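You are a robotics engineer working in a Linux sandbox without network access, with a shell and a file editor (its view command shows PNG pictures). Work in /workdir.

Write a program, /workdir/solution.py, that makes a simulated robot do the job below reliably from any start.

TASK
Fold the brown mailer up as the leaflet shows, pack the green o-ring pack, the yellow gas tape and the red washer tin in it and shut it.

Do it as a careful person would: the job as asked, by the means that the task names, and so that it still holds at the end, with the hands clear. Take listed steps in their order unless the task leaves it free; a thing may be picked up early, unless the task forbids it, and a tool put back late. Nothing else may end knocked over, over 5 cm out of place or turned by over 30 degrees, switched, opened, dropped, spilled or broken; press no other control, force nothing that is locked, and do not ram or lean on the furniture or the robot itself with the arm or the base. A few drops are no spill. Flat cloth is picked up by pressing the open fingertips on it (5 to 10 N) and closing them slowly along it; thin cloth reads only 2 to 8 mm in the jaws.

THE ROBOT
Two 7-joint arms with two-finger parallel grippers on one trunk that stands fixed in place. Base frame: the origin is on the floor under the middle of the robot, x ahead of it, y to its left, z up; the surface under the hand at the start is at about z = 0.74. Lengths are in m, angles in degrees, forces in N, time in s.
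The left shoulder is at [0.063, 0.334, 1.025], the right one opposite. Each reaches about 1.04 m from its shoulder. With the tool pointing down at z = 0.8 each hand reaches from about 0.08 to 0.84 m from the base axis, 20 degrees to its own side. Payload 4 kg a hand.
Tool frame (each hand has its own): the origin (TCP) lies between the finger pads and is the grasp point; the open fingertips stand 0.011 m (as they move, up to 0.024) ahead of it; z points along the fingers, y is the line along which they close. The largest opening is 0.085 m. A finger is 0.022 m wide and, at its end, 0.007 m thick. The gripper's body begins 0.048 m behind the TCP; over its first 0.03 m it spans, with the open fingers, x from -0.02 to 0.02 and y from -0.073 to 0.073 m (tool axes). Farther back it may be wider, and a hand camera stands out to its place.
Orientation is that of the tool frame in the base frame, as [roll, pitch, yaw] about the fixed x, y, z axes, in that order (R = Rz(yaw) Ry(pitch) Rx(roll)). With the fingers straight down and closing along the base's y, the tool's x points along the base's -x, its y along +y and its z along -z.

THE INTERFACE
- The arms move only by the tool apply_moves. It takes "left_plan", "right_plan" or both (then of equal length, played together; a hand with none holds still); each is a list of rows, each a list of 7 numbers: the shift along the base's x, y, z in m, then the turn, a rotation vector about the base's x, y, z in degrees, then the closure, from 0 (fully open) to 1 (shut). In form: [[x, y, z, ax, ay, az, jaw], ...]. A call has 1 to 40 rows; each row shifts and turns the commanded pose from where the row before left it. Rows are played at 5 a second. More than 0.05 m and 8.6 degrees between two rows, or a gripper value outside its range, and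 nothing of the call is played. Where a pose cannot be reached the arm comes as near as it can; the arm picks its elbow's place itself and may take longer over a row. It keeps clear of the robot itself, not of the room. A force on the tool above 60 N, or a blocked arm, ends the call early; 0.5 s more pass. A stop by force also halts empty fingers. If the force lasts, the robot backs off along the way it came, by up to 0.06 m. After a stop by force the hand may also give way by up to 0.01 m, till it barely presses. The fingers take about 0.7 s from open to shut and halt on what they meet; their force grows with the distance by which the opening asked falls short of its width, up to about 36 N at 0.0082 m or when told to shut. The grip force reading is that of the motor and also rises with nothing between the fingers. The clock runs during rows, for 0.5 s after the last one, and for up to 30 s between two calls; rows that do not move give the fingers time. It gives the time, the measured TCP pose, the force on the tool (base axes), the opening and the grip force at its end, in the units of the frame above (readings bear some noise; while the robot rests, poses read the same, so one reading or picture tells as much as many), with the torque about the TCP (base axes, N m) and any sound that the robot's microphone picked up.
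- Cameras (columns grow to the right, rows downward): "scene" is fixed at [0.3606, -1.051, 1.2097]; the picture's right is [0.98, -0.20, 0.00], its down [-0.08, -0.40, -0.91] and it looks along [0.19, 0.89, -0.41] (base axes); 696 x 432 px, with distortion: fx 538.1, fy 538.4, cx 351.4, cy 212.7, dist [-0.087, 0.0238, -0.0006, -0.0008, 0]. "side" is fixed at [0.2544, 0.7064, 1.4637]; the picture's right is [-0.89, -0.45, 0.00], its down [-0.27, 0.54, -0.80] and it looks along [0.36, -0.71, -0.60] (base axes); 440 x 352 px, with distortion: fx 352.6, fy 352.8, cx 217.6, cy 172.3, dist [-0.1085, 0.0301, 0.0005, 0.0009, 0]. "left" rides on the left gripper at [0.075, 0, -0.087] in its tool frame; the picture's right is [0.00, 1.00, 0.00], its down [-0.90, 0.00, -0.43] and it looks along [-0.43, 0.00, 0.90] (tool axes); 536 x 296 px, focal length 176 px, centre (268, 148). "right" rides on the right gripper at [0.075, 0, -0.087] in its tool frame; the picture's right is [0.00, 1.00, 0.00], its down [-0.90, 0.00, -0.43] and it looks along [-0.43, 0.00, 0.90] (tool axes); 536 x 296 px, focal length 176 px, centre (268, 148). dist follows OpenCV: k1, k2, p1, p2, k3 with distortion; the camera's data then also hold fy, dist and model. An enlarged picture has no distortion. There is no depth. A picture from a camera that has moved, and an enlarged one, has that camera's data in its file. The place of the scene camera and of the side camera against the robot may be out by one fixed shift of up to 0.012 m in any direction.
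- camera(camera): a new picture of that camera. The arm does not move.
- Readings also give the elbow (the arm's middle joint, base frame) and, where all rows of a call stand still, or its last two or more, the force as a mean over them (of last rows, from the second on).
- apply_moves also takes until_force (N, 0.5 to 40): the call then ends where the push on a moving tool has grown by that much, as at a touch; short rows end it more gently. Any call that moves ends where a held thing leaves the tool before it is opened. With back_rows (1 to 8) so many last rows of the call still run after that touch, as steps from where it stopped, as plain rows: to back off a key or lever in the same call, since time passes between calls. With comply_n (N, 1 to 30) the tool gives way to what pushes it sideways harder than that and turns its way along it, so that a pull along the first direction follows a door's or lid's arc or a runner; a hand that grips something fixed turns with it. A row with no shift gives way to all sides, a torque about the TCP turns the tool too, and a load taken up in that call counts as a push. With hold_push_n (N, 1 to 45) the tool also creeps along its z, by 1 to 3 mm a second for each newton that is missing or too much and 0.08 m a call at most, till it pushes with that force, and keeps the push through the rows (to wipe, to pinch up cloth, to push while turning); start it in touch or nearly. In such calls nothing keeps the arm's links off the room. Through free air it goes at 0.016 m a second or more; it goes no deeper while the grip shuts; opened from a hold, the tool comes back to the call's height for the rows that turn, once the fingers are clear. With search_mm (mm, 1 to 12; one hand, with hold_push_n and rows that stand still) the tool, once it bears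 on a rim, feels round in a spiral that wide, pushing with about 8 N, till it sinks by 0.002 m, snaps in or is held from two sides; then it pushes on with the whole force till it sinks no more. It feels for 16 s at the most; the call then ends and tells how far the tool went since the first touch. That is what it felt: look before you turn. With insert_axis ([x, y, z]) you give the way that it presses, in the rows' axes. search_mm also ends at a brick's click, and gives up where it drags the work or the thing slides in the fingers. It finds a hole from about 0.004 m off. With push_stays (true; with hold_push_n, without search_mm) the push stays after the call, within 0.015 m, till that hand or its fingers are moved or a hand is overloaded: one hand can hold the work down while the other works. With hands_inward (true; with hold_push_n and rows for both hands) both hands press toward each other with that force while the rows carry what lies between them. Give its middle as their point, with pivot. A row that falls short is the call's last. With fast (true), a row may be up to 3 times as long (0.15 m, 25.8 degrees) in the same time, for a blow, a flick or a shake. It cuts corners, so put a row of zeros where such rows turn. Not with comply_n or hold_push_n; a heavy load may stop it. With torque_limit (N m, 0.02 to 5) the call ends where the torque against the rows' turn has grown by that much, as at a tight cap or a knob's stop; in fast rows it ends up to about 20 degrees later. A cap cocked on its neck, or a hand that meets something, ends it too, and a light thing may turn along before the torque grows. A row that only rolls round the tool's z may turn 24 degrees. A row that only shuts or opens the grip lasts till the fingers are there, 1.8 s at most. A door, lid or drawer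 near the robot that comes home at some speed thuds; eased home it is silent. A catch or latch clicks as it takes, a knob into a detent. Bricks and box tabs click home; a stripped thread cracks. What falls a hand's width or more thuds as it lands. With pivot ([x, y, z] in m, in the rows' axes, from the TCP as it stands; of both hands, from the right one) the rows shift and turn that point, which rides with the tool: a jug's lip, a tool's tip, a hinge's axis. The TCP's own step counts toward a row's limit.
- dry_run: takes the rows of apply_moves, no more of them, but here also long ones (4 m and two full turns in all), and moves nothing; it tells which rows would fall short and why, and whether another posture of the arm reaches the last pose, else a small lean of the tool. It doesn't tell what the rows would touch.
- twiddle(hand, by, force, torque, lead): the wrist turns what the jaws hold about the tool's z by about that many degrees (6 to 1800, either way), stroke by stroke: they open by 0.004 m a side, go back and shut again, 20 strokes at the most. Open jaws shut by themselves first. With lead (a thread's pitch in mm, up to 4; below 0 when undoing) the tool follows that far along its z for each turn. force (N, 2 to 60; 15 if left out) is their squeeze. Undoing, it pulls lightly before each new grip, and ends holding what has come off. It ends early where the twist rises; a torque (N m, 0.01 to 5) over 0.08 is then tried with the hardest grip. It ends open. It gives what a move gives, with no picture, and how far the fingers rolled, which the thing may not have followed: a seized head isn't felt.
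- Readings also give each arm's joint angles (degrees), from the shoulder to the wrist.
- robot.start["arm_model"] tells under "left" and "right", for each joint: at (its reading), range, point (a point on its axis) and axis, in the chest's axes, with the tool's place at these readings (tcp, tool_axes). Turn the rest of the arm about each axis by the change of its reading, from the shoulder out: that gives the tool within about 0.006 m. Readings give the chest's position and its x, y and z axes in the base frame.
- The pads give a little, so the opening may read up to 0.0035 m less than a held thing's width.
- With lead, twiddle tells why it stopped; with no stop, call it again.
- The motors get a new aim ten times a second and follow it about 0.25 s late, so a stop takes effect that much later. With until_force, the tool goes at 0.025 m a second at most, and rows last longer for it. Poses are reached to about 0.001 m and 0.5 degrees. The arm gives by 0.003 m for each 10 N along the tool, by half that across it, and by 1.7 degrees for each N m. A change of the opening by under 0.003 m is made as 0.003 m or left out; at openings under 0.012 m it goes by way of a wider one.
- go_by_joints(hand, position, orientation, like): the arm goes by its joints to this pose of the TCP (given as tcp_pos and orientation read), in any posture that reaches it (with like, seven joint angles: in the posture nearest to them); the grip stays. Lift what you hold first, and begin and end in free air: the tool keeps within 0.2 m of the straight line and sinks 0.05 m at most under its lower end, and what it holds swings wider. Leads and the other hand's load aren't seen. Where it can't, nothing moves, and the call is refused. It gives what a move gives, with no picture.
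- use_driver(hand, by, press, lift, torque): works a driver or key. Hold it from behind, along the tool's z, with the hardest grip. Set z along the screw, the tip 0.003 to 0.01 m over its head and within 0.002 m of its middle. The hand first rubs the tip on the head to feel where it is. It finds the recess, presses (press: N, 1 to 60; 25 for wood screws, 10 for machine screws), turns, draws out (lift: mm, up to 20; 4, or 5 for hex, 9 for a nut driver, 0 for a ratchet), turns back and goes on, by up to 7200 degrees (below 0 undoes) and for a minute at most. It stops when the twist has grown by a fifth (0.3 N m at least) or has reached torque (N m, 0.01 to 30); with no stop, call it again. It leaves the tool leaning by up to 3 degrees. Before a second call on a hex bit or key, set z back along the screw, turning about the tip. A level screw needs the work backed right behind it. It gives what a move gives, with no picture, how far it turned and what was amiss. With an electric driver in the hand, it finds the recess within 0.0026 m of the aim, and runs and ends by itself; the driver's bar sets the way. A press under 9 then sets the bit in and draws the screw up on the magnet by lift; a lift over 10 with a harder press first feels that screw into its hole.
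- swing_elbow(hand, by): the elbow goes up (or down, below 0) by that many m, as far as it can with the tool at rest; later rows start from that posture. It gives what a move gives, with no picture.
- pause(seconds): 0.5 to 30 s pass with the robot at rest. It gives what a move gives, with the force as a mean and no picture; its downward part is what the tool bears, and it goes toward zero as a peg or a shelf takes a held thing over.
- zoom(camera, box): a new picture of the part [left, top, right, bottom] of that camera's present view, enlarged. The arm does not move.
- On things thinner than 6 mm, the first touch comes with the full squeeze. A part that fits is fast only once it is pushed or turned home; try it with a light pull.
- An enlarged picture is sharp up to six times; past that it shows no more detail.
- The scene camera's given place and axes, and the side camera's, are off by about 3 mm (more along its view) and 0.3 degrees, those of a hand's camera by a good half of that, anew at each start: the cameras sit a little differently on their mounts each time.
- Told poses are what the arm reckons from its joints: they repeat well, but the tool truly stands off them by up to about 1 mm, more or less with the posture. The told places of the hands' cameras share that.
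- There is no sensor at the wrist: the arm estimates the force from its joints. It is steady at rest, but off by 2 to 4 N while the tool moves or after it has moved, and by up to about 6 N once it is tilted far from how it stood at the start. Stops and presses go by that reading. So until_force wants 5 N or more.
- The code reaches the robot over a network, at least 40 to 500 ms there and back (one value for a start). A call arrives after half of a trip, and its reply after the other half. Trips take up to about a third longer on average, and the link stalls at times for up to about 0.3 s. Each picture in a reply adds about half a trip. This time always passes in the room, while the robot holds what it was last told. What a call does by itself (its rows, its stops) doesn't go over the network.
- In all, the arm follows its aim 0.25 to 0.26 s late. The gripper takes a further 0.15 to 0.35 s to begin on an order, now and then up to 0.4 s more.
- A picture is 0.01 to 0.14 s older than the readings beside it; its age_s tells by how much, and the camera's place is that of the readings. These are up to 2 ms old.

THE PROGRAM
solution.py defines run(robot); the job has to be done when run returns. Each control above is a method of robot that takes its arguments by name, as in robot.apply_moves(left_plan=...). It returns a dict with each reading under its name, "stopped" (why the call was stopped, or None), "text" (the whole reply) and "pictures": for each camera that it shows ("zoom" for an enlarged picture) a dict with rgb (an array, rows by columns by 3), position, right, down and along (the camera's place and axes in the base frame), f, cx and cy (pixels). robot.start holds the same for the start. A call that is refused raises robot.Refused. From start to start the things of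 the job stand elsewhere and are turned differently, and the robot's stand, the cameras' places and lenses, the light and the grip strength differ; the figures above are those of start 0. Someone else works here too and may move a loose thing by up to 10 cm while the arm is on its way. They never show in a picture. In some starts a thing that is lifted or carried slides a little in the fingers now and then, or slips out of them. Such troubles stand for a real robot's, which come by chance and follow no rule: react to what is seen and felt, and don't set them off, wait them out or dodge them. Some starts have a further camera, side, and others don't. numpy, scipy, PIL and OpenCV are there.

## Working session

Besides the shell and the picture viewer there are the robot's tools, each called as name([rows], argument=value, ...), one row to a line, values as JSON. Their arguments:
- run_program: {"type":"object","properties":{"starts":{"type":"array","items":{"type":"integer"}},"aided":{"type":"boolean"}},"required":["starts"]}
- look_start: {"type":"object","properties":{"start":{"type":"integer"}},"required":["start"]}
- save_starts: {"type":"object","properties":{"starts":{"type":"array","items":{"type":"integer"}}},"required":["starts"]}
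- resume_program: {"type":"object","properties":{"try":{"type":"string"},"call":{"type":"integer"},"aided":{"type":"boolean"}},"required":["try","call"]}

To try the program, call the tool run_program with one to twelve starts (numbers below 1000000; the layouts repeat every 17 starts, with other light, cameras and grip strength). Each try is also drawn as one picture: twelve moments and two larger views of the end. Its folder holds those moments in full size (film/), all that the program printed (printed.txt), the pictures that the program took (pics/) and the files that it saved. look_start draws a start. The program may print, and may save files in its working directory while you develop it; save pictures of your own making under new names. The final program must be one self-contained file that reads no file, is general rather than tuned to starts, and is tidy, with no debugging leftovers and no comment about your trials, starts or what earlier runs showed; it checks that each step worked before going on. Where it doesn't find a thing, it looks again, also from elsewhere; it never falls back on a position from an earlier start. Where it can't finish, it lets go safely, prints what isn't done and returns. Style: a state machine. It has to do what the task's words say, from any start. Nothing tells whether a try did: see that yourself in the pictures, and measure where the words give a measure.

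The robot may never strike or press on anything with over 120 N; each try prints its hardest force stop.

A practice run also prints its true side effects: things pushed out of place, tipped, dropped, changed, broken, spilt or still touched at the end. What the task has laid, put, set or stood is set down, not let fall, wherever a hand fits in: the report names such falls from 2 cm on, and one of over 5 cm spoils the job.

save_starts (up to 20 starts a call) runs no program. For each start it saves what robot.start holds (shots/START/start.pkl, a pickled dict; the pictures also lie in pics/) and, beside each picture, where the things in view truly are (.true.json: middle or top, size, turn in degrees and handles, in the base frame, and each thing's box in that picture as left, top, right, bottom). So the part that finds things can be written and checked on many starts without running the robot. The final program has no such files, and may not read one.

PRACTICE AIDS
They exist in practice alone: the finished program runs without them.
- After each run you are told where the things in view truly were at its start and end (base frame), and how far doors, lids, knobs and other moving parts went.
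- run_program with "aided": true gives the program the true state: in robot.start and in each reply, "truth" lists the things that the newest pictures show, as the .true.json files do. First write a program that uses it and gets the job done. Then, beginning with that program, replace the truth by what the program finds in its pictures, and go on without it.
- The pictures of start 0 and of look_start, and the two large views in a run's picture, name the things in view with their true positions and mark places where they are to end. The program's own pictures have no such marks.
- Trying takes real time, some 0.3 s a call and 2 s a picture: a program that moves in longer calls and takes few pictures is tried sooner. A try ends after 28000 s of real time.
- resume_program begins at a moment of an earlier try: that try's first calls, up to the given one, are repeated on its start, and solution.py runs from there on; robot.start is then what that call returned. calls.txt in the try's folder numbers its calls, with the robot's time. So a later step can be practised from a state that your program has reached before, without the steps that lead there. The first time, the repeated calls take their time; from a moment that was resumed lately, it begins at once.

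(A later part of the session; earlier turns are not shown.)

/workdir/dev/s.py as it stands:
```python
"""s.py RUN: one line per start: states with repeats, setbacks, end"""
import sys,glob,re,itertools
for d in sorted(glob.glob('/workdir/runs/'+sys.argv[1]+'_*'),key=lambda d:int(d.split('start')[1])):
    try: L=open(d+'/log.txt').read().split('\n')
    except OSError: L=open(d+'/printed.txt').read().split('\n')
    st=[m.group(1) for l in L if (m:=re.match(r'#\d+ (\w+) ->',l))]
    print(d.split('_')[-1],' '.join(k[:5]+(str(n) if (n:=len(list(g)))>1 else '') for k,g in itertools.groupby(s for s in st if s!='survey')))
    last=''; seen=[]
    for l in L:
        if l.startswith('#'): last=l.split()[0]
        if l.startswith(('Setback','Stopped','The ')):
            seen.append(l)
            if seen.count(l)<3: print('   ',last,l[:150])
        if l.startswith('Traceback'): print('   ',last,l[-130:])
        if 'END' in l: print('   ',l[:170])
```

run_program(starts=[0,1,6,7,10,12], aided=true)

```text
start 0: the program ran to its end; ended at 1420 s after 473 calls; force stops 0; side effects: none; picture: runs/052_start0/film.png
truly, at the start (base frame, m): brown mailer middle [0.611, -0.229, 0.741], turned -64.0 degrees; green o-ring pack middle [0.522, -0.52, 0.748], turned 10.0 degrees; brown mailer inside top [0.615, -0.227, 0.743], turned -64.0 degrees; yellow gas tape middle [0.477, -0.429, 0.748], turned -72.0 degrees; red washer tin middle [0.615, 0.069, 0.748], turned -59.0 degrees; brown mailer left inner wall middle [0.52, -0.042, 0.741], turned to 0.0 degrees (shut 90.0, open 0.0); brown mailer left wall top middle [0.537, -0.075, 0.741], turned to 0.0 degrees (shut 90.0, open 0.0); brown mailer left front ear middle [0.475, -0.16, 0.741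], turned to -0.0 degrees (shut 90.0, open 0.0); brown mailer left outer wall middle [0.553, -0.11, 0.741], turned to -0.0 degrees (shut 90.0, open 0.0); brown mailer right front ear middle [0.582, -0.379, 0.741], turned to -0.0 degrees (shut 90.0, open 0.0); brown mailer left back ear middle [0.641, -0.08, 0.741], turned to 0.0 degrees (shut 90.0, open 0.0); brown mailer front wall middle [0.528, -0.27, 0.741], turned to 0.0 degrees (shut 90.0, open 0.0); brown mailer right outer wall middle [0.67, -0.349, 0.741], turned to -0.0 degrees (shut 90.0, open 0.0); brown mailer right wall top middle [0.686, -0.383, 0.741], turned to 0.0 degrees (shut 90.0, open 0.0); brown mailer right inner wall middle [0.702, -0.416, 0.741], turned to 0.0 degrees (shut 90.0, open 0.0)
truly, at the end (base frame, m): brown mailer middle [0.562, -0.003, 0.741], turned -85.0 degrees; green o-ring pack middle [0.535, -0.007, 0.751], turned 95.0 degrees; brown mailer inside top [0.566, -0.002, 0.743], turned -85.0 degrees; yellow gas tape middle [0.595, -0.052, 0.751], turned -70.0 degrees; red washer tin middle [0.587, 0.018, 0.751], turned -53.0 degrees; brown mailer left wall top middle [0.554, 0.092, 0.81], turned to 92.0 degrees (shut 90.0, open 0.0); brown mailer right wall top middle [0.57, -0.097, 0.81], turned to 91.0 degrees (shut 90.0, open 0.0); brown mailer right front ear middle [0.537, -0.1, 0.775], turned to 89.5 degrees (shut 90.0, open 0.0); brown mailer left front ear middle [0.522, 0.09, 0.775], turned to 89.5 degrees (shut 90.0, open 0.0); brown mailer left outer wall middle [0.554, 0.096, 0.776], turned to 89.6 degrees (shut 90.0, open 0.0); brown mailer left inner wall middle [0.555, 0.089, 0.776], turned to 87.4 degrees (shut 90.0, open 0.0); brown mailer right outer wall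 middle [0.571, -0.101, 0.776], turned to 89.6 degrees (shut 90.0, open 0.0); brown mailer left lid wing middle [0.557, 0.078, 0.783], turned to 103.2 degrees (shut 90.0, open 0.0); brown mailer right inner wall middle [0.57, -0.094, 0.776], turned to 88.4 degrees (shut 90.0, open 0.0); brown mailer right lid wing middle [0.57, -0.085, 0.783], turned to 99.8 degrees (shut 90.0, open 0.0); brown mailer left back ear middle [0.586, 0.095, 0.774], turned to 89.5 degrees (shut 90.0, open 0.0)
truly, parts that move: brown mailer left inner wall turns from 90 (shut) to 0 (open) degrees: 0 at the start, -1.1 to 107.7 on the way, 87.4 at the end; brown mailer left wall top turns from 90 (shut) to 0 (open) degrees: 0 at the start, 0 to 99.7 on the way, 92 at the end; brown mailer left front ear turns from 90 (shut) to 0 (open) degrees: -0 at the start, -58.3 to 169.1 on the way, 89.5 at the end; brown mailer left outer wall turns from 90 (shut) to 0 (open) degrees: -0 at the start, -0 to 90.4 on the way, 89.6 at the end; brown mailer right front ear turns from 90 (shut) to 0 (open) degrees: -0 at the start, -61.7 to 164.5 on the way, 89.5 at the end; brown mailer left back ear turns from 90 (shut) to 0 (open) degrees: 0 at the start, -58.7 to 166.2 on the way, 89.5 at the end; brown mailer front wall turns from 90 (shut) to 0 (open) degrees: 0 at the start, 0 to 156.9 on the way, 89.3 at the end; brown mailer right outer wall turns from 90 (shut) to 0 (open) degrees: -0 at the start, -0 to 90.4 on the way, 89.6 at the end

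start 1: the program ran to its end; ended at 1367 s after 511 calls; force stops 0; side effects: none; picture: runs/052_start1/film.png
truly, at the start (base frame, m): brown mailer middle [0.564, -0.061, 0.741], turned -89.0 degrees; green o-ring pack middle [0.703, -0.289, 0.748], turned 65.0 degrees; brown mailer inside top [0.568, -0.061, 0.743], turned -89.0 degrees; yellow gas tape middle [0.573, -0.407, 0.748], turned -91.0 degrees; red washer tin middle [0.624, 0.303, 0.748], turned 99.0 degrees; brown mailer left front ear middle [0.469, 0.058, 0.741], turned to -0.0 degrees (shut 90.0, open 0.0); brown mailer left outer wall middle [0.561, 0.072, 0.741], turned to -0.0 degrees (shut 90.0, open 0.0); brown mailer left wall top middle [0.56, 0.11, 0.741], turned to 0.0 degrees (shut 90.0, open 0.0); brown mailer left inner wall middle [0.559, 0.147, 0.741], turned to 0.0 degrees (shut 90.0, open 0.0); brown mailer front wall middle [0.47, -0.063, 0.741], turned to 0.0 degrees (shut 90.0, open 0.0); brown mailer right inner wall middle [0.568, -0.269, 0.741], turned to 0.0 degrees (shut 90.0, open 0.0); brown mailer right front ear middle [0.474, -0.184, 0.741], turned to -0.0 degrees (shut 90.0, open 0.0); brown mailer right wall top middle [0.568, -0.232, 0.741], turned to 0.0 degrees (shut 90.0, open 0.0); brown mailer right outer wall middle [0.567, -0.194, 0.741], turned to -0.0 degrees (shut 90.0, open 0.0); brown mailer left back ear middle [0.653, 0.062, 0.741], turned to 0.0 degrees (shut 90.0, open 0.0); brown mailer back wall middle [0.657, -0.059, 0.741], turned to -0.0 degrees (shut 90.0, open 0.0)
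truly, at the end (base frame, m): brown mailer middle [0.554, -0.002, 0.741], turned -87.0 degrees; green o-ring pack middle [0.524, -0.006, 0.751], turned 93.0 degrees; brown mailer inside top [0.558, -0.002, 0.743], turned -87.0 degrees; yellow gas tape middle [0.584, -0.052, 0.751], turned -97.0 degrees; red washer tin middle [0.58, 0.021, 0.751], turned 103.0 degrees; brown mailer left wall top middle [0.549, 0.093, 0.811], turned to 89.6 degrees (shut 90.0, open 0.0); brown mailer right wall top middle [0.558, -0.097, 0.811], turned to 90.3 degrees (shut 90.0, open 0.0); brown mailer right front ear middle [0.525, -0.098, 0.775], turned to 89.5 degrees (shut 90.0, open 0.0); brown mailer left front ear middle [0.516, 0.092, 0.775], turned to 89.5 degrees (shut 90.0, open 0.0); brown mailer left outer wall middle [0.549, 0.097, 0.776], turned to 89.6 degrees (shut 90.0, open 0.0); brown mailer right outer wall middle [0.558, -0.1, 0.776], turned to 89.6 degrees (shut 90.0, open 0.0); brown mailer left inner wall middle [0.55, 0.089, 0.777], turned to 89.8 degrees (shut 90.0, open 0.0); brown mailer right inner wall middle [0.558, -0.093, 0.776], turned to 89.1 degrees (shut 90.0, open 0.0); brown mailer left lid wing middle [0.551, 0.079, 0.783], turned to 103.2 degrees (shut 90.0, open 0.0); brown mailer right lid wing middle [0.559, -0.084, 0.783], turned to 100.5 degrees (shut 90.0, open 0.0); brown mailer left back ear middle [0.581, 0.095, 0.774], turned to 89.5 degrees (shut 90.0, open 0.0)
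truly, parts that move: brown mailer left front ear turns from 90 (shut) to 0 (open) degrees: -0 at the start, -61.7 to 171.2 on the way, 89.5 at the end; brown mailer left outer wall turns from 90 (shut) to 0 (open) degrees: -0 at the start, -0 to 90.3 on the way, 89.6 at the end; brown mailer left wall top turns from 90 (shut) to 0 (open) degrees: 0 at the start, 0 to 98.2 on the way, 89.6 at the end; brown mailer left inner wall turns from 90 (shut) to 0 (open) degrees: 0 at the start, -1.4 to 100.1 on the way, 89.8 at the end; brown mailer front wall turns from 90 (shut) to 0 (open) degrees: 0 at the start, 0 to 157.9 on the way, 89.3 at the end; brown mailer right inner wall turns from 90 (shut) to 0 (open) degrees: 0 at the start, 0 to 100.2 on the way, 89.1 at the end; brown mailer right front ear turns from 90 (shut) to 0 (open) degrees: -0 at the start, -63.7 to 164.6 on the way, 89.5 at the end; brown mailer right wall top turns from 90 (shut) to 0 (open) degrees: 0 at the start, 0 to 97.9 on the way, 90.3 at the end

start 6: the program ran to its end; ended at 1545 s after 576 calls; force stops 0; side effects: none; picture: runs/052_start6/film.png
truly, at the start (base frame, m): brown mailer middle [0.557, -0.071, 0.741], turned 118.0 degrees; green o-ring pack middle [0.395, -0.395, 0.748], turned -8.0 degrees; brown mailer inside top [0.554, -0.073, 0.743], turned 118.0 degrees; yellow gas tape middle [0.502, -0.344, 0.748], turned 155.0 degrees; red washer tin middle [0.451, 0.218, 0.748], turned -101.0 degrees; brown mailer right back ear middle [0.418, -0.008, 0.741], turned to 0.0 degrees (shut 90.0, open 0.0); brown mailer right wall top middle [0.476, 0.079, 0.741], turned to 0.0 degrees (shut 90.0, open 0.0); brown mailer right inner wall middle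 [0.459, 0.112, 0.741], turned to 0.0 degrees (shut 90.0, open 0.0); brown mailer right lid wing middle [0.34, -0.06, 0.741], turned to 0.0 degrees (shut 90.0, open 0.0); brown mailer right outer wall middle [0.494, 0.046, 0.741], turned to -0.0 degrees (shut 90.0, open 0.0); brown mailer left lid wing middle [0.447, -0.258, 0.741], turned to 0.0 degrees (shut 90.0, open 0.0); brown mailer back wall middle [0.475, -0.115, 0.741], turned to -0.0 degrees (shut 90.0, open 0.0); brown mailer lid middle [0.394, -0.159, 0.741], turned to -0.0 degrees (shut 90.0, open 0.0); brown mailer right front ear middle [0.581, 0.079, 0.741], turned to -0.0 degrees (shut 90.0, open 0.0); brown mailer left back ear middle [0.533, -0.222, 0.741], turned to 0.0 degrees (shut 90.0, open 0.0); brown mailer tuck flap middle [0.316, -0.201, 0.741], turned to -0.0 degrees (shut 90.0, open 0.0)
truly, at the end (base frame, m): brown mailer middle [0.558, -0.01, 0.741], turned -85.0 degrees; green o-ring pack middle [0.526, -0.009, 0.751], turned -84.0 degrees; brown mailer inside top [0.562, -0.009, 0.743], turned -85.0 degrees; yellow gas tape middle [0.588, -0.051, 0.751], turned 171.0 degrees; red washer tin middle [0.581, 0.018, 0.751], turned -96.0 degrees; brown mailer right wall top middle [0.566, -0.105, 0.81], turned to 92.4 degrees (shut 90.0, open 0.0); brown mailer left wall top middle [0.55, 0.085, 0.81], turned to 91.3 degrees (shut 90.0, open 0.0); brown mailer right front ear middle [0.533, -0.107, 0.775], turned to 89.5 degrees (shut 90.0, open 0.0); brown mailer right outer wall middle [0.566, -0.108, 0.776], turned to 89.6 degrees (shut 90.0, open 0.0); brown mailer left front ear middle [0.517, 0.082, 0.775], turned to 89.5 degrees (shut 90.0, open 0.0); brown mailer right inner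 wall middle [0.565, -0.101, 0.776], turned to 87.0 degrees (shut 90.0, open 0.0); brown mailer right lid wing middle [0.566, -0.091, 0.783], turned to 101.1 degrees (shut 90.0, open 0.0); brown mailer left outer wall middle [0.55, 0.089, 0.776], turned to 89.6 degrees (shut 90.0, open 0.0); brown mailer left inner wall middle [0.55, 0.081, 0.776], turned to 88.1 degrees (shut 90.0, open 0.0); brown mailer left lid wing middle [0.552, 0.071, 0.783], turned to 103.2 degrees (shut 90.0, open 0.0); brown mailer right back ear middle [0.598, -0.102, 0.774], turned to 89.5 degrees (shut 90.0, open 0.0)
truly, parts that move: brown mailer right back ear turns from 90 (shut) to 0 (open) degrees: 0 at the start, -59.3 to 163.7 on the way, 89.5 at the end; brown mailer right wall top turns from 90 (shut) to 0 (open) degrees: 0 at the start, 0 to 97.9 on the way, 92.4 at the end; brown mailer right inner wall turns from 90 (shut) to 0 (open) degrees: 0 at the start, 0 to 107.4 on the way, 87 at the end; brown mailer right lid wing turns from 90 (shut) to 0 (open) degrees: 0 at the start, 0 to 172 on the way, 101.1 at the end; brown mailer right outer wall turns from 90 (shut) to 0 (open) degrees: -0 at the start, -0 to 90.4 on the way, 89.6 at the end; brown mailer left lid wing turns from 90 (shut) to 0 (open) degrees: 0 at the start, 0 to 172 on the way, 103.2 at the end; brown mailer back wall turns from 90 (shut) to 0 (open) degrees: -0 at the start, -0 to 151.7 on the way, 91.1 at the end; brown mailer lid turns from 90 (shut) to 0 (open) degrees: -0 at the start, -1.4 to 91.2 on the way, 91.2 at the end

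start 7: the program ran to its end; ended at 1337 s after 486 calls; force stops 0; side effects: none; picture: runs/052_start7/film.png
truly, at the start (base frame, m): brown mailer middle [0.454, -0.003, 0.741], turned -77.0 degrees; green o-ring pack middle [0.718, -0.259, 0.748], turned 176.0 degrees; brown mailer inside top [0.458, -0.002, 0.743], turned -77.0 degrees; yellow gas tape middle [0.434, -0.293, 0.748], turned 130.0 degrees; red washer tin middle [0.719, 0.205, 0.748], turned -99.0 degrees; brown mailer left back ear middle [0.516, 0.136, 0.741], turned to 0.0 degrees (shut 90.0, open 0.0); brown mailer left lid wing middle [0.608, 0.15, 0.741], turned to 0.0 degrees (shut 90.0, open 0.0); brown mailer left outer wall middle [0.423, 0.126, 0.741], turned to -0.0 degrees (shut 90.0, open 0.0); brown mailer left wall top middle [0.414, 0.163, 0.741], turned to 0.0 degrees (shut 90.0, open 0.0); brown mailer back wall middle [0.545, 0.019, 0.741], turned to -0.0 degrees (shut 90.0, open 0.0); brown mailer left inner wall middle [0.406, 0.199, 0.741], turned to 0.0 degrees (shut 90.0, open 0.0); brown mailer lid middle [0.635, 0.04, 0.741], turned to -0.0 degrees (shut 90.0, open 0.0); brown mailer left front ear middle [0.336, 0.093, 0.741], turned to -0.0 degrees (shut 90.0, open 0.0); brown mailer tuck flap middle [0.72, 0.061, 0.741], turned to -0.0 degrees (shut 90.0, open 0.0); brown mailer right inner wall middle [0.503, -0.206, 0.741], turned to 0.0 degrees (shut 90.0, open 0.0); brown mailer right wall top middle [0.494, -0.169, 0.741], turned to 0.0 degrees (shut 90.0, open 0.0)
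truly, at the end (base frame, m): brown mailer middle [0.564, -0.007, 0.741], turned -87.0 degrees; green o-ring pack middle [0.535, -0.009, 0.751], turned 93.0 degrees; brown mailer inside top [0.568, -0.007, 0.743], turned -87.0 degrees; yellow gas tape middle [0.595, -0.055, 0.751], turned 137.0 degrees; red washer tin middle [0.591, 0.013, 0.751], turned -98.0 degrees; brown mailer right wall top middle [0.569, -0.102, 0.81], turned to 91.2 degrees (shut 90.0, open 0.0); brown mailer left wall top middle [0.558, 0.088, 0.811], turned to 90.2 degrees (shut 90.0, open 0.0); brown mailer right front ear middle [0.536, -0.104, 0.775], turned to 89.5 degrees (shut 90.0, open 0.0); brown mailer left front ear middle [0.525, 0.086, 0.775], turned to 89.5 degrees (shut 90.0, open 0.0); brown mailer right outer wall middle [0.569, -0.105, 0.776], turned to 89.6 degrees (shut 90.0, open 0.0); brown mailer right inner wall middle [0.569, -0.098, 0.776], turned to 88.2 degrees (shut 90.0, open 0.0); brown mailer left outer wall middle [0.558, 0.092, 0.776], turned to 89.6 degrees (shut 90.0, open 0.0); brown mailer right lid wing middle [0.569, -0.088, 0.783], turned to 102.3 degrees (shut 90.0, open 0.0); brown mailer left inner wall middle [0.558, 0.084, 0.777], turned to 89.2 degrees (shut 90.0, open 0.0); brown mailer left lid wing middle [0.56, 0.074, 0.783], turned to 103.2 degrees (shut 90.0, open 0.0); brown mailer right back ear middle [0.601, -0.1, 0.774], turned to 89.5 degrees (shut 90.0, open 0.0)
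truly, parts that move: brown mailer left back ear turns from 90 (shut) to 0 (open) degrees: 0 at the start, -65.6 to 168.4 on the way, 89.5 at the end; brown mailer left lid wing turns from 90 (shut) to 0 (open) degrees: 0 at the start, -0.3 to 172 on the way, 103.2 at the end; brown mailer left outer wall turns from 90 (shut) to 0 (open) degrees: -0 at the start, -0 to 90.4 on the way, 89.6 at the end; brown mailer left wall top turns from 90 (shut) to 0 (open) degrees: 0 at the start, 0 to 98 on the way, 90.2 at the end; brown mailer back wall turns from 90 (shut) to 0 (open) degrees: -0 at the start, -0 to 158.9 on the way, 91.1 at the end; brown mailer left inner wall turns from 90 (shut) to 0 (open) degrees: 0 at the start, -1.6 to 109.3 on the way, 89.2 at the end; brown mailer lid turns from 90 (shut) to 0 (open) degrees: -0 at the start, -1.3 to 91.2 on the way, 91.2 at the end; brown mailer left front ear turns from 90 (shut) to 0 (open) degrees: -0 at the start, -62.3 to 165.1 on the way, 89.5 at the end

start 10: the program ran to its end; ended at 1446 s after 473 calls; force stops 0; side effects: none; picture: runs/052_start10/film.png
truly, at the start (base frame, m): brown mailer middle [0.574, -0.075, 0.741], turned -123.0 degrees; green o-ring pack middle [0.509, -0.42, 0.748], turned 73.0 degrees; brown mailer inside top [0.578, -0.077, 0.743], turned -123.0 degrees; yellow gas tape middle [0.381, -0.346, 0.748], turned -74.0 degrees; red washer tin middle [0.379, 0.319, 0.748], turned -63.0 degrees; brown mailer right inner wall middle [0.462, -0.25, 0.741], turned to 0.0 degrees (shut 90.0, open 0.0); brown mailer right back ear middle [0.586, -0.227, 0.741], turned to 0.0 degrees (shut 90.0, open 0.0); brown mailer right wall top middle [0.482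, -0.219, 0.741], turned to 0.0 degrees (shut 90.0, open 0.0); brown mailer right outer wall middle [0.502, -0.187, 0.741], turned to -0.0 degrees (shut 90.0, open 0.0); brown mailer right lid wing middle [0.669, -0.27, 0.741], turned to 0.0 degrees (shut 90.0, open 0.0); brown mailer front wall middle [0.496, -0.024, 0.741], turned to 0.0 degrees (shut 90.0, open 0.0); brown mailer right front ear middle [0.431, -0.127, 0.741], turned to -0.0 degrees (shut 90.0, open 0.0); brown mailer left front ear middle [0.562, 0.077, 0.741], turned to -0.0 degrees (shut 90.0, open 0.0); brown mailer back wall middle [0.653, -0.126, 0.741], turned to -0.0 degrees (shut 90.0, open 0.0); brown mailer lid middle [0.73, -0.175, 0.741], turned to -0.0 degrees (shut 90.0, open 0.0); brown mailer left outer wall middle [0.646, 0.037, 0.741], turned to -0.0 degrees (shut 90.0, open 0.0)
truly, at the end (base frame, m): brown mailer middle [0.555, -0.01, 0.741], turned -83.0 degrees; green o-ring pack middle [0.523, -0.012, 0.751], turned 95.0 degrees; brown mailer inside top [0.559, -0.009, 0.743], turned -83.0 degrees; yellow gas tape middle [0.587, -0.054, 0.751], turned -100.0 degrees; red washer tin middle [0.578, 0.015, 0.751], turned -97.0 degrees; brown mailer right wall top middle [0.567, -0.104, 0.81], turned to 91.8 degrees (shut 90.0, open 0.0); brown mailer left wall top middle [0.543, 0.085, 0.811], turned to 88.8 degrees (shut 90.0, open 0.0); brown mailer right lid wing middle [0.56, -0.091, 0.803], turned to 101.7 degrees (shut 90.0, open 0.0); brown mailer right front ear middle [0.534, -0.108, 0.775], turned to 89.5 degrees (shut 90.0, open 0.0); brown mailer left lid wing middle [0.54, 0.07, 0.803], turned to 103.2 degrees (shut 90.0, open 0.0); brown mailer left front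 ear middle [0.51, 0.081, 0.775], turned to 89.5 degrees (shut 90.0, open 0.0); brown mailer right outer wall middle [0.567, -0.107, 0.776], turned to 89.6 degrees (shut 90.0, open 0.0); brown mailer left outer wall middle [0.543, 0.088, 0.776], turned to 89.6 degrees (shut 90.0, open 0.0); brown mailer right inner wall middle [0.566, -0.1, 0.776], turned to 87.6 degrees (shut 90.0, open 0.0); brown mailer left inner wall middle [0.544, 0.081, 0.777], turned to 90.6 degrees (shut 90.0, open 0.0); brown mailer left back ear middle [0.575, 0.089, 0.774], turned to 89.5 degrees (shut 90.0, open 0.0)
truly, parts that move: brown mailer right inner wall turns from 90 (shut) to 0 (open) degrees: 0 at the start, 0 to 101.3 on the way, 87.6 at the end; brown mailer right back ear turns from 90 (shut) to 0 (open) degrees: 0 at the start, -58.8 to 161.6 on the way, 89.5 at the end; brown mailer right wall top turns from 90 (shut) to 0 (open) degrees: 0 at the start, 0 to 99 on the way, 91.8 at the end; brown mailer right outer wall turns from 90 (shut) to 0 (open) degrees: -0 at the start, -0.1 to 90.4 on the way, 89.6 at the end; brown mailer right lid wing turns from 90 (shut) to 0 (open) degrees: 0 at the start, 0 to 172 on the way, 101.7 at the end; brown mailer front wall turns from 90 (shut) to 0 (open) degrees: 0 at the start, 0 to 149.5 on the way, 89.5 at the end; brown mailer right front ear turns from 90 (shut) to 0 (open) degrees: -0 at the start, -59.1 to 165 on the way, 89.5 at the end; brown mailer left front ear turns from 90 (shut) to 0 (open) degrees: -0 at the start, -31.5 to 170.2 on the way, 89.5 at the end

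start 12: the program ran to its end; ended at 2108 s after 621 calls; force stops 0; side effects: none; picture: runs/052_start12/film.png
truly, at the start (base frame, m): brown mailer middle [0.592, -0.067, 0.741], turned -122.0 degrees; green o-ring pack middle [0.608, -0.434, 0.748], turned -80.0 degrees; brown mailer inside top [0.596, -0.069, 0.743], turned -122.0 degrees; yellow gas tape middle [0.514, -0.419, 0.748], turned -67.0 degrees; red washer tin middle [0.504, 0.266, 0.748], turned -7.0 degrees; brown mailer right inner wall middle [0.482, -0.243, 0.741], turned to 0.0 degrees (shut 90.0, open 0.0); brown mailer front wall middle [0.513, -0.017, 0.741], turned to 0.0 degrees (shut 90.0, open 0.0); brown mailer right wall top middle [0.501, -0.212, 0.741], turned to 0.0 degrees (shut 90.0, open 0.0); brown mailer right front ear middle [0.45, -0.121, 0.741], turned to -0.0 degrees (shut 90.0, open 0.0); brown mailer right outer wall middle [0.522, -0.18, 0.741], turned to -0.0 degrees (shut 90.0, open 0.0); brown mailer left front ear middle [0.578, 0.085, 0.741], turned to -0.0 degrees (shut 90.0, open 0.0); brown mailer right back ear middle [0.606, -0.218, 0.741], turned to 0.0 degrees (shut 90.0, open 0.0); brown mailer right lid wing middle [0.69, -0.261, 0.741], turned to 0.0 degrees (shut 90.0, open 0.0); brown mailer left outer wall middle [0.663, 0.046, 0.741], turned to -0.0 degrees (shut 90.0, open 0.0); brown mailer back wall middle [0.672, -0.116, 0.741], turned to -0.0 degrees (shut 90.0, open 0.0); brown mailer left wall top middle [0.683, 0.078, 0.741], turned to 0.0 degrees (shut 90.0, open 0.0)
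truly, at the end (base frame, m): brown mailer middle [0.679, 0.04, 0.741], turned -58.0 degrees; green o-ring pack middle [0.644, 0.029, 0.751], turned -58.0 degrees; brown mailer inside top [0.682, 0.042, 0.743], turned -58.0 degrees; yellow gas tape middle [0.696, -0.011, 0.751], turned -58.0 degrees; red washer tin middle [0.678, 0.062, 0.751], turned 15.0 degrees; brown mailer tuck flap middle [0.68, 0.041, 0.918], turned to 83.0 degrees (shut 90.0, open 0.0); brown mailer right lid wing middle [0.773, -0.034, 0.866], turned to 9.9 degrees (shut 90.0, open 0.0); brown mailer right wall top middle [0.729, -0.041, 0.811], turned to 89.4 degrees (shut 90.0, open 0.0); brown mailer lid middle [0.718, 0.064, 0.866], turned to 13.4 degrees (shut 90.0, open 0.0); brown mailer right front ear middle [0.701, -0.058, 0.774], turned to 89.5 degrees (shut 90.0, open 0.0); brown mailer right inner wall middle [0.727, -0.038, 0.777], turned to 90.0 degrees (shut 90.0, open 0.0); brown mailer right outer wall middle [0.731, -0.044, 0.776], turned to 89.6 degrees (shut 90.0, open 0.0); brown mailer right back ear middle [0.756, -0.024, 0.775], turned to 89.5 degrees (shut 90.0, open 0.0); brown mailer front wall middle [0.629, 0.009, 0.776], turned to 90.6 degrees (shut 90.0, open 0.0); brown mailer left lid wing middle [0.654, 0.12, 0.861], turned to 102.8 degrees (shut 90.0, open 0.0); brown mailer back wall middle [0.729, 0.071, 0.776], turned to 90.1 degrees (shut 90.0, open 0.0)
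truly, parts that move: brown mailer right inner wall turns from 90 (shut) to 0 (open) degrees: 0 at the start, 0 to 99.8 on the way, 90 at the end; brown mailer front wall turns from 90 (shut) to 0 (open) degrees: 0 at the start, 0 to 149.4 on the way, 90.6 at the end; brown mailer right wall top turns from 90 (shut) to 0 (open) degrees: 0 at the start, 0 to 98.4 on the way, 89.4 at the end; brown mailer right front ear turns from 90 (shut) to 0 (open) degrees: -0 at the start, -59.3 to 166.9 on the way, 89.5 at the end; brown mailer right outer wall turns from 90 (shut) to 0 (open) degrees: -0 at the start, -0 to 90.4 on the way, 89.6 at the end; brown mailer left front ear turns from 90 (shut) to 0 (open) degrees: -0 at the start, -31.2 to 166.8 on the way, 89.5 at the end; brown mailer right back ear turns from 90 (shut) to 0 (open) degrees: 0 at the start, -59.1 to 163.9 on the way, 89.5 at the end; brown mailer right lid wing turns from 90 (shut) to 0 (open) degrees: 0 at the start, 0 to 25.6 on the way, 9.9 at the end
```

```bash
cd /workdir; python3 dev/s.py 052; for s in 10 12; do echo "== $s"; sed -n '/pack -> shut_lid/,$p' runs/052_start$s/log.txt | cut -c1-230 | head -50; done
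```

```text
start0 make_4 calib lift_2 raise3 fold_3 strai2 roll_3 pack stow pack stow2 pack stow pack shut_
    #473 shut_lid -> END t=1419 at=[33. -6. 5.] err=[ 0.6 -3.7 0. ] true:gre[ 2. -27. 11.] yel[52. 29. 11.] red[-19. 27. 11.]
start1 make_4 calib lift_2 raise3 fold_3 strai2 roll_3 pack stow pack recov pack stow2 pack stow pack shut_
    #379 Setback in pack: stopped in row 5 (right hand): the held thing left the tool; the commanded pose is now the measured one
    #511 shut_lid -> END t=1367 at=[23. -5. 3.] err=[-0.5 -3.4 -0.2] true:gre[ 3. -30. 11.] yel[51. 28. 11.] red[-22. 27. 11.]
start6 make_9 calib lift_2 raise3 fold_3 strai2 roll_3 pack stow pack recov pack recov pack stow2 pack stow pack shut_
    #424 Setback in pack: stopped in row 6 (right hand): the held thing left the tool; the commanded pose is now the measured one
    #447 Setback in pack: stopped in row 5 (right hand): the held thing left the tool; the commanded pose is now the measured one
    #576 shut_lid -> END t=1544 at=[27. -9. 5.] err=[-1.1 1.4 -0. ] true:gre[ -4. -32. 11.] yel[43. 26. 11.] red[-26. 25. 11.]
start7 make_4 calib lift_2 raise3 fold_3 strai2 roll_3 pack stow pack stow2 pack stow pack shut_
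    #486 shut_lid -> END t=1336 at=[36. -9. 3.] err=[ 2.7 -2. 0.1] true:gre[ 0. -29. 11.] yel[50. 29. 11.] red[-18. 28. 11.]
start10 make_4 calib lift_2 raise3 fold_3 strai2 roll_3 pack stow pack stow2 pack stow pack
    #473 ile "solution.py", line 1700, in shut_lid raise GiveUp("the lid does not stay shut") <run_path>.GiveUp: the lid does not stay shut
start12 make_4 calib lift_2 raise3 fold_3 strai2 roll_3 pack stow pack stow2 pack stow pack shut_ recov16
    #454 Setback in shut_lid: the right wing is not clamped to the lid
    #477 Setback in recover: the side wall is not between the fingers
    #487 Setback in recover: the side wall is not between the fingers
    #522 Setback in recover: a pose was out of reach
    #531 Setback in recover: a pose was out of reach
    #621 ^^^^ File "solution.py", line 889, in attempt raise GiveUp(f"could not {what}") <run_path>.GiveUp: could not get over the setbacks
== 10
#429 pack -> shut_lid t=1293 at=[15. -5. 2.] err=[-0.1 0.4 -0. ]
#435 held R lag=[0.5 0.3 0.1] F=[-1 1 0] g=2.9
#439 swept L lag=[ 0.5 -0.6 -0.7] F=[-1 0 1] g=85.1 lw=149
#440 clamped L lag=[ 0.6 -0.3 -0.4] F=[1 1 1] g=7.6 lw=172
#444 tuck flat R lag=[1.5 2.1 1.6] F=[2 2 2] g=27.6 err=[-7.2 3.6 -4.1] tuck=146
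#449 look 0.91 at=[23. -9. 7.] err=[-0. 0.1 0.1] bw=87/90 lid=5/-0! tuck=81/83
#453 swept R lag=[-1.1 -0.7 0.1] F=[ 4 3 -2] g=85.1 err=[ 2.4 -3.6 2.9] rw=157
#454 clamped R lag=[-0.5 -0.3 -0.1] F=[ 1 3 -2] g=7.6 err=[-1.8 2.5 -1.1] rw=172
#455 lowered R lag=[-0.1 0. 2.8] F=[3 7 2] g=7.6 L lag=[ 0.5 -0.9 2.6] F=[0 1 5] g=7.2 err=[-3.3 1.4 -0.3] lid=51
#456 released R lag=[-1.2 -0.6 0.6] F=[3 4 0] g=28.9 err=[-3.2 2.4 -0.3]
#459 tucked R lag=[-0.5 -1.9 0.9] F=[ 1 -3 1] g=54.3 err=[-4.9 1. -0.9] tuck=115 rw=102
#460 released L lag=[0.2 0. 0.8] F=[1 0 2] g=31.2 err=[-7. -0.5 -0.3] lw=103
#461 22 R lag=[-0.1 -1.1 0.9] F=[0 2 2] g=53.2 err=[-8.3 -0.5 -0.2] lid=68 tuck=111
#462 eased R lag=[-0.5 -1.8 0.4] F=[0 3 2] g=85.1 err=[-5.6 -0.3 -0.1] tuck=105
#464 pressed R lag=[-0.3 3.2 9.3] F=[ 1 1 13] g=86.8 err=[-3.9 0.5 -0.1] lid=83 tuck=96
#473 look 0.83 at=[25. -9. 7.] err=[-0.3 0.4 0.4] lid=78/? rw=90/102! lw=90/103!
Traceback (most recent call last): File "solution.py", line 1817, in run state=job.step(state) if hasattr(job,'step') else state() ~~~~~~~~^^^^^^^ File "solution.py", line 894, in step return state() File "solution.py", line 1700,
== 12
#429 pack -> shut_lid t=1284 at=[19. -6. -0.] err=[-0.1 1.1 -0.1]
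#435 held R lag=[ 0.1 -0.4 -0.2] F=[0 2 4] g=2.8
#439 swept L lag=[ 0.9 -0.9 0.3] F=[-1 -1 1] g=85.1 lw=149
#440 clamped L lag=[ 0.9 -0.7 0. ] F=[3 0 1] g=7.6 lw=172
#444 tuck flat R lag=[0.7 1.7 1.9] F=[3 3 7] g=27.6 err=[-7.2 4.8 -5.3] tuck=146
#449 look 0.94 at=[ 30. -13. 7.] err=[-0.3 0.4 -0.4] lid=-0/1 tuck=82/83
#453 swept R lag=[ 1.7 -0.1 0.2] F=[5 1 2] g=85.1 err=[ 16.8 -12.8 13.4] rw=19
#454 clamped R lag=[-0.3 -0.6 0.1] F=[3 2 1] g=0.0 err=[11.6 -7.6 9.3] rw=26
Setback in shut_lid: the right wing is not clamped to the lid
#454 shut_lid -> recover t=1388 at=[ 30. -13. 7.] err=[11.6 -7.6 9.3]
#465 look 0.88 at=[28. -2. 0.] err=[0.2 0.9 0.2] rw=0/10! lw=175/104!
#472 towed err=[-32. 1. 1.] lid=14
#477 look 0.80 at=[40. -0. 1.] err=[0.6 0.8 0.3] rw=0/10! lw=175/103!
Setback in recover: the side wall is not between the fingers
#481 recover -> recover t=1458 at=[40. -0. 1.] err=[-28.9 -4.2 -7.2]
#482 apply_moves ['stopped in row 3 (right hand): the held thing left the tool; the commanded pose is now the measured one']
#487 look 0.79 at=[70. 5. 8.] err=[0.7 0.8 0.2] tuck=88/83! rw=0/10! lw=175/103!
Setback in recover: the side wall is not between the fingers
#491 recover -> recover t=1479 at=[70. 5. 8.] err=[-27.3 -7.8 -7.3]
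#492 apply_moves ['stopped in row 3 (right hand): the held thing left the tool; the commanded pose is now the measured one']
#497 look 0.80 at=[97. 14. 15.] err=[ 0.4 1. -0.1] tuck=86/83 rw=0/10! lw=175/103!
Setback in recover: the side wall is not between the fingers
#501 recover -> recover t=1500 at=[97. 14. 15.] err=[-27. -10.7 -8.4]
#502 apply_moves ['stopped in row 3 (right hand): the held thing left the tool; the commanded pose is now the measured one']
#507 look 0.82 at=[124. 26. 23.] err=[0.3 0.8 0.3] lid=-3/13! tuck=87/83! rw=0/10! lw=175/103!
Setback in recover: the side wall is not between the fingers
#512 recover -> recover t=1537 at=[124. 26. 23.] err=[-25. -14.1 -8.5]
#513 apply_moves ['stopped in row 3 (right hand): the held thing left the tool; the commanded pose is now the measured one']
#519 look 0.84 at=[150. 41. 32.] err=[ 0.7 1. -0.2] lid=-6/13! tuck=90/83! lw=175/103!
#522 apply_moves ['right hand out of reach, approached as far as the arm can: row 10 (row 10: joint 4 at its end (1 is at the shoulder); short by 0.022 m and 0.0 degrees)']
Setback in recover: a pose was out of reach
#522 recover -> recover t=1585 at=[150. 41. 32.] err=[ 0.8 1.5 -0. ]
#528 look 0.84 at=[150. 41. 32.] err=[ 0.7 0.9 -0.3] lid=-7/13! tuck=90/83! lw=175/103!
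#531 apply_moves ['right hand out of reach, approached as far as the arm can: row 10 (row 10: joint 4 at its end (1 is at the shoulder); short by 0.023 m and 0.0 degrees)']
Setback in recover: a pose was out of reach
#531 recover -> recover t=1633 at=[150. 41. 32.] err=[ 0.8 1.5 -0.1]
#537 look 0.84 at=[149. 41. 32.] err=[ 0.4 1. -0.1] lid=-7/13! tuck=92/83! lw=175/103!
#540 apply_moves ['right hand out of reach, approached as far as the arm can: row 10 (row 10: joint 4 at its end (1 is at the shoulder); short by 0.023 m and 0.0 degrees)']
Setback in recover: a pose was out of reach
#540 recover -> recover t=1680 at=[149. 41. 32.] err=[0.5 1.5 0.1]
#546 look 0.85 at=[149. 41. 32.] err=[ 0.4 0.9 -0.2] lid=-7/13! tuck=91/83! lw=175/103!
#549 apply_moves ['right hand out of reach, approached as far as the arm can: row 10 (row 10: joint 4 at its end (1 is at the shoulder); short by 0.024 m and 0.0 degrees)']
Setback in recover: a pose was out of reach
#549 recover -> recover t=1728 at=[149. 41. 32.] err=[0.5 1.4 0. ]
#555 look 0.87 at=[149. 41. 32.] err=[ 0.5 0.9 -0.1] lid=-8/13! tuck=89/83! lw=175/103!
#558 apply_moves ['right hand out of reach, approached as far as the arm can: row 10 (row 10: joint 4 at its end (1 is at the shoulder); short by 0.025 m and 0.0 degrees)']
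Setback in recover: a pose was out of reach
#558 recover -> recover t=1775 at=[149. 41. 32.] err=[0.6 1.5 0.1]
#564 look 0.87 at=[150. 41. 32.] err=[ 0.7 1.1 -0.3] lid=-7/13! tuck=87/83! lw=175/103!
#567 apply_moves ['right hand out of reach, approached as far as the arm can: row 10 (row 10: joint 4 at its end (1 is at the shoulder); short by 0.022 m and 0.0 degrees)']
```

```bash
cd /workdir; for s in 0 1 6 7 10 12; do echo "== $s"; sed -n '/roll_sides -> pack/,/pack -> shut_lid/p' runs/052_start$s/log.txt | grep -E 'in hand|set down|in box gre|Setback|gripped' | sed 's/lag=\[[^]]*\] //; s/F=\[[^]]*\] //; s/  */ /g' | cut -c1-170; done
```

```text
== 0
#331 gripped R g=69.0 err=[ 0.5 -3.8 0.1]
#335 in hand 0.86 [ 3.1 -22.7 0. ] R g=69.0 err=[ 0.3 -3.8 0.1] true:gre[ 2. -24. 99.] yel[426. -78. 8.] red[-322. 168. 8.]
#338 set down R g=77.2 err=[-0.1 -3.8 0.1] true:gre[ 2. -23. 11.] yel[426. -78. 8.] red[-322. 168. 8.]
#350 in box gre 0.93 [ -0.4 -21. 0. ] err=[ 0.1 -3.7 0.1] true:gre[ 2. -23. 11.] yel[426. -79. 8.] red[-322. 169. 8.]
#366 gripped R g=50.3 err=[ 0.1 -3.8 0.1]
#370 in hand 0.82 [21.3 25.6 0. ] R g=50.3 err=[ 0.1 -3.7 0.1] true:gre[ 2. -23. 11.] yel[ 24. 31. 101.] red[-322. 169. 8.]
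#373 set down R g=59.7 err=[-0. -3.7 0.2] true:gre[ 2. -23. 11.] yel[23. 30. 11.] red[-322. 168. 8.]
#384 in box gre 0.92 [ -0.6 -21. 0. ] err=[ 0.3 -3.9 -0. ] true:gre[ 2. -23. 11.] yel[24. 31. 11.] red[-322. 169. 8.]
#395 in box gre 0.92 [ -0.5 -20.7 0. ] err=[ 0.1 -3.8 -0.1] true:gre[ 2. -23. 11.] yel[50. 31. 11.] red[-322. 169. 8.]
#410 gripped L g=47.2 err=[-0. -3.9 0.1]
#414 in hand 0.75 [-19.5 31.8 0. ] L g=47.2 err=[ 0. -3.8 0. ] true:gre[ 2. -23. 11.] yel[49. 31. 11.] red[-18. 29. 100.]
#417 set down L g=55.4 err=[-0.1 -3.8 -0. ] true:gre[ 2. -23. 11.] yel[50. 31. 11.] red[-18. 29. 11.]
#428 in box gre 0.93 [ -0.3 -21.3 0. ] err=[ 0.4 -3.7 -0.1] true:gre[ 2. -23. 11.] yel[50. 31. 11.] red[-17. 29. 11.]
== 1
#343 gripped R g=69.2 err=[-0.6 -3.7 -0.3]
#347 in hand 0.83 [ 1.3 -26.4 0. ] R g=68.8 err=[-0.8 -3.6 -0.2] true:gre[ 4. -24. 96.] yel[404. 25. 8.] red[-342. 118. 8.]
#350 set down R g=78.0 err=[-0.8 -3.6 -0.2] true:gre[ 4. -23. 11.] yel[404. 25. 8.] red[-342. 118. 8.]
#361 in box gre 0.90 [ 0.9 -22.6 0. ] err=[-0.3 -3.8 -0.3] true:gre[ 4. -23. 11.] yel[404. 24. 8.] red[-342. 118. 8.]
#377 gripped R g=52.0 err=[-0.3 -3.8 -0.3]
Setback in pack: stopped in row 5 (right hand): the held thing left the tool; the commanded pose is now the measured one
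#401 gripped R g=50.8 err=[-0.4 -3.3 -0.4]
#405 in hand 0.82 [21.5 29.1 0. ] R g=50.8 err=[-0.4 -3.3 -0.4] true:gre[ 4. -23. 11.] yel[ 23. 31. 102.] red[-342. 118. 8.]
#408 set down R g=59.2 err=[-0.5 -3.3 -0.3] true:gre[ 4. -23. 11.] yel[22. 31. 11.] red[-342. 118. 8.]
#419 in box gre 0.92 [ 1.8 -21.8 0. ] err=[-0.3 -3.3 -0.3] true:gre[ 4. -23. 11.] yel[22. 31. 11.] red[-342. 118. 8.]
#430 in box gre 0.93 [ 2.1 -22.9 0. ] err=[-0.1 -3.2 -0.4] true:gre[ 4. -23. 11.] yel[49. 32. 11.] red[-342. 118. 8.]
#447 gripped L g=47.2 err=[-0.3 -3.2 -0.4]
#451 in hand 0.78 [-21. 32.8 0. ] L g=47.2 err=[-0.3 -3.2 -0.4] true:gre[ 4. -23. 11.] yel[49. 32. 11.] red[-19. 30. 100.]
#454 set down L g=55.2 err=[-0.2 -3.2 -0.3] true:gre[ 4. -23. 11.] yel[49. 32. 11.] red[-20. 31. 11.]
#465 in box gre 0.94 [ 1.5 -21.7 0. ] err=[-0.2 -3.2 -0.2] true:gre[ 4. -23. 11.] yel[49. 32. 11.] red[-20. 31. 11.]
== 6
#388 gripped R g=69.1
#392 in hand 0.87 [ -5.1 -25.8 0. ] R g=69.1 true:gre[ -3. -27. 99.] yel[419. -44. 8.] red[-433. -91. 8.]
#395 set down R g=77.8 true:gre[ -3. -27. 11.] yel[419. -44. 8.] red[-433. -91. 8.]
#406 in box gre 0.95 [ -2.3 -25.7 0. ] true:gre[ -3. -27. 11.] yel[419. -44. 8.] red[-432. -91. 8.]
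#422 gripped R g=51.1
Setback in pack: stopped in row 6 (right hand): the held thing left the tool; the commanded pose is now the measured one
#445 gripped R g=50.4 err=[-0.8 2. 0.2]
Setback in pack: stopped in row 5 (right hand): the held thing left the tool; the commanded pose is now the measured one
#468 gripped R g=50.8
#472 in hand 0.82 [18.9 29.4 0. ] R g=50.8 true:gre[ -3. -27. 11.] yel[ 20. 29. 101.] red[-433. -90. 8.]
#475 set down R g=59.0 true:gre[ -3. -27. 11.] yel[19. 29. 11.] red[-433. -91. 8.]
#486 in box gre 0.95 [ -2. -26.1 0. ] true:gre[ -3. -27. 11.] yel[19. 29. 11.] red[-432. -91. 8.]
#497 in box gre 0.95 [ -2. -26.5 0. ] true:gre[ -3. -27. 11.] yel[43. 29. 11.] red[-432. -91. 8.]
#513 gripped L g=46.8
#517 in hand 0.81 [-21.6 27.9 0. ] L g=46.8 true:gre[ -3. -27. 11.] yel[43. 29. 11.] red[-23. 27. 100.]
#520 set down L g=54.7 true:gre[ -3. -27. 11.] yel[43. 29. 11.] red[-23. 28. 11.]
#531 in box gre 0.95 [ -2.4 -25.8 0. ] true:gre[ -3. -27. 11.] yel[43. 29. 11.] red[-23. 28. 11.]
== 7
#346 gripped R g=69.1 err=[ 2.3 -1.5 0.3]
#350 in hand 0.86 [ 2.1 -23.6 0. ] R g=68.8 err=[ 2.6 -1.5 0.1] true:gre[ 1. -23. 100.] yel[ 418. -121. 8.] red[-203. 175. 8.]
#353 set down R g=77.1 err=[ 2.6 -1.5 0.1] true:gre[ 1. -23. 11.] yel[ 418. -121. 8.] red[-203. 175. 8.]
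#364 in box gre 0.92 [ -1.2 -22.1 0. ] err=[ 2.6 -1.8 0.2] true:gre[ 1. -23. 11.] yel[ 418. -120. 8.] red[-204. 174. 8.]
#380 gripped R g=51.2 err=[ 2.5 -1.7 0.2]
#384 in hand 0.80 [19.9 26. 0. ] R g=51.2 err=[ 2.6 -1.8 0.2] true:gre[ 1. -23. 11.] yel[ 21. 31. 101.] red[-204. 174. 8.]
#387 set down R g=59.2 err=[ 2.8 -1.9 0. ] true:gre[ 1. -23. 11.] yel[21. 31. 11.] red[-203. 175. 8.]
#398 in box gre 0.92 [ -0.5 -21.1 0. ] err=[ 2.7 -1.8 0.2] true:gre[ 1. -23. 11.] yel[21. 31. 11.] red[-204. 174. 8.]
#409 in box gre 0.90 [ -0.8 -21.7 0. ] err=[ 2.8 -1.9 0.3] true:gre[ 1. -23. 11.] yel[47. 32. 11.] red[-204. 174. 8.]
#424 gripped L g=47.4 err=[ 3. -2.2 0.1]
#428 in hand 0.77 [-21.8 32.1 0. ] L g=47.4 err=[ 3. -2.2 0.1] true:gre[ 1. -23. 11.] yel[48. 32. 11.] red[-20. 30. 101.]
#431 set down L g=55.0 err=[ 3. -2. 0.1] true:gre[ 1. -23. 11.] yel[47. 32. 11.] red[-19. 30. 11.]
#442 in box gre 0.94 [ -0.5 -22. 0. ] err=[ 2.6 -1.9 0.3] true:gre[ 1. -23. 11.] yel[47. 32. 11.] red[-19. 29. 11.]
== 10
#331 gripped R g=69.5
#335 in hand 0.90 [ 0.3 -22.7 0. ] R g=69.5 true:gre[ -1. -27. 100.] yel[ 336. -175. 8.] red[-329. -155. 8.]
#338 set down R g=76.8 true:gre[ -2. -26. 11.] yel[ 336. -175. 8.] red[-329. -155. 8.]
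#349 in box gre 0.95 [ -0.3 -23.5 0. ] true:gre[ -2. -26. 11.] yel[ 335. -175. 8.] red[-329. -155. 8.]
#365 gripped R g=51.7
#369 in hand 0.83 [20.6 33.8 0. ] R g=51.7 true:gre[ -2. -26. 11.] yel[ 20. 29. 101.] red[-329. -155. 8.]
#372 set down R g=58.7 true:gre[ -2. -26. 11.] yel[19. 28. 11.] red[-329. -155. 8.]
#384 in box gre 0.95 [ -0.6 -23.9 0. ] true:gre[ -2. -26. 11.] yel[19. 28. 11.] red[-329. -155. 8.]
#395 in box gre 0.95 [ -0.4 -23.5 0. ] true:gre[ -2. -26. 11.] yel[45. 30. 11.] red[-329. -155. 8.]
#411 gripped L g=47.1
#415 in hand 0.78 [-22.6 29.4 0. ] L g=47.1 true:gre[ -2. -26. 11.] yel[45. 30. 11.] red[-22. 29. 101.]
#418 set down L g=55.3 true:gre[ -2. -26. 11.] yel[45. 31. 11.] red[-22. 29. 11.]
#429 in box gre 0.95 [ -0.1 -23.2 0. ] true:gre[ -2. -26. 11.] yel[45. 30. 11.] red[-22. 29. 11.]
== 12
#332 gripped R g=69.9
#336 in hand 0.88 [ -0.3 -22.6 0. ] R g=69.7 true:gre[ -0. -22. 100.] yel[413. -33. 8.] red[-434. -51. 8.]
#339 set down R g=76.8 true:gre[ -1. -21. 11.] yel[413. -33. 8.] red[-434. -51. 8.]
#350 in box gre 0.95 [ -0.3 -22.2 0. ] true:gre[ -1. -21. 11.] yel[413. -33. 8.] red[-434. -51. 8.]
#366 gripped R g=51.5
#370 in hand 0.79 [21.2 27.6 0. ] R g=51.5 true:gre[ -1. -21. 11.] yel[ 19. 32. 101.] red[-434. -51. 8.]
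#373 set down R g=58.9 true:gre[ -2. -21. 11.] yel[19. 32. 11.] red[-435. -50. 8.]
#384 in box gre 0.94 [ -0.6 -22.3 0. ] true:gre[ -2. -21. 11.] yel[20. 32. 11.] red[-435. -50. 8.]
#395 in box gre 0.94 [ -1. -21.9 0. ] true:gre[ -1. -21. 11.] yel[44. 32. 11.] red[-435. -51. 8.]
#411 gripped L g=47.1
#415 in hand 0.80 [-20.5 32.7 0. ] L g=47.1 true:gre[ -1. -21. 11.] yel[44. 32. 11.] red[-21. 26. 101.]
#418 set down L g=55.2 true:gre[ -1. -21. 11.] yel[45. 32. 11.] red[-21. 27. 11.]
#429 in box gre 0.95 [ -0.8 -22.9 0. ] true:gre[ -1. -21. 11.] yel[45. 32. 11.] red[-21. 27. 11.]
```

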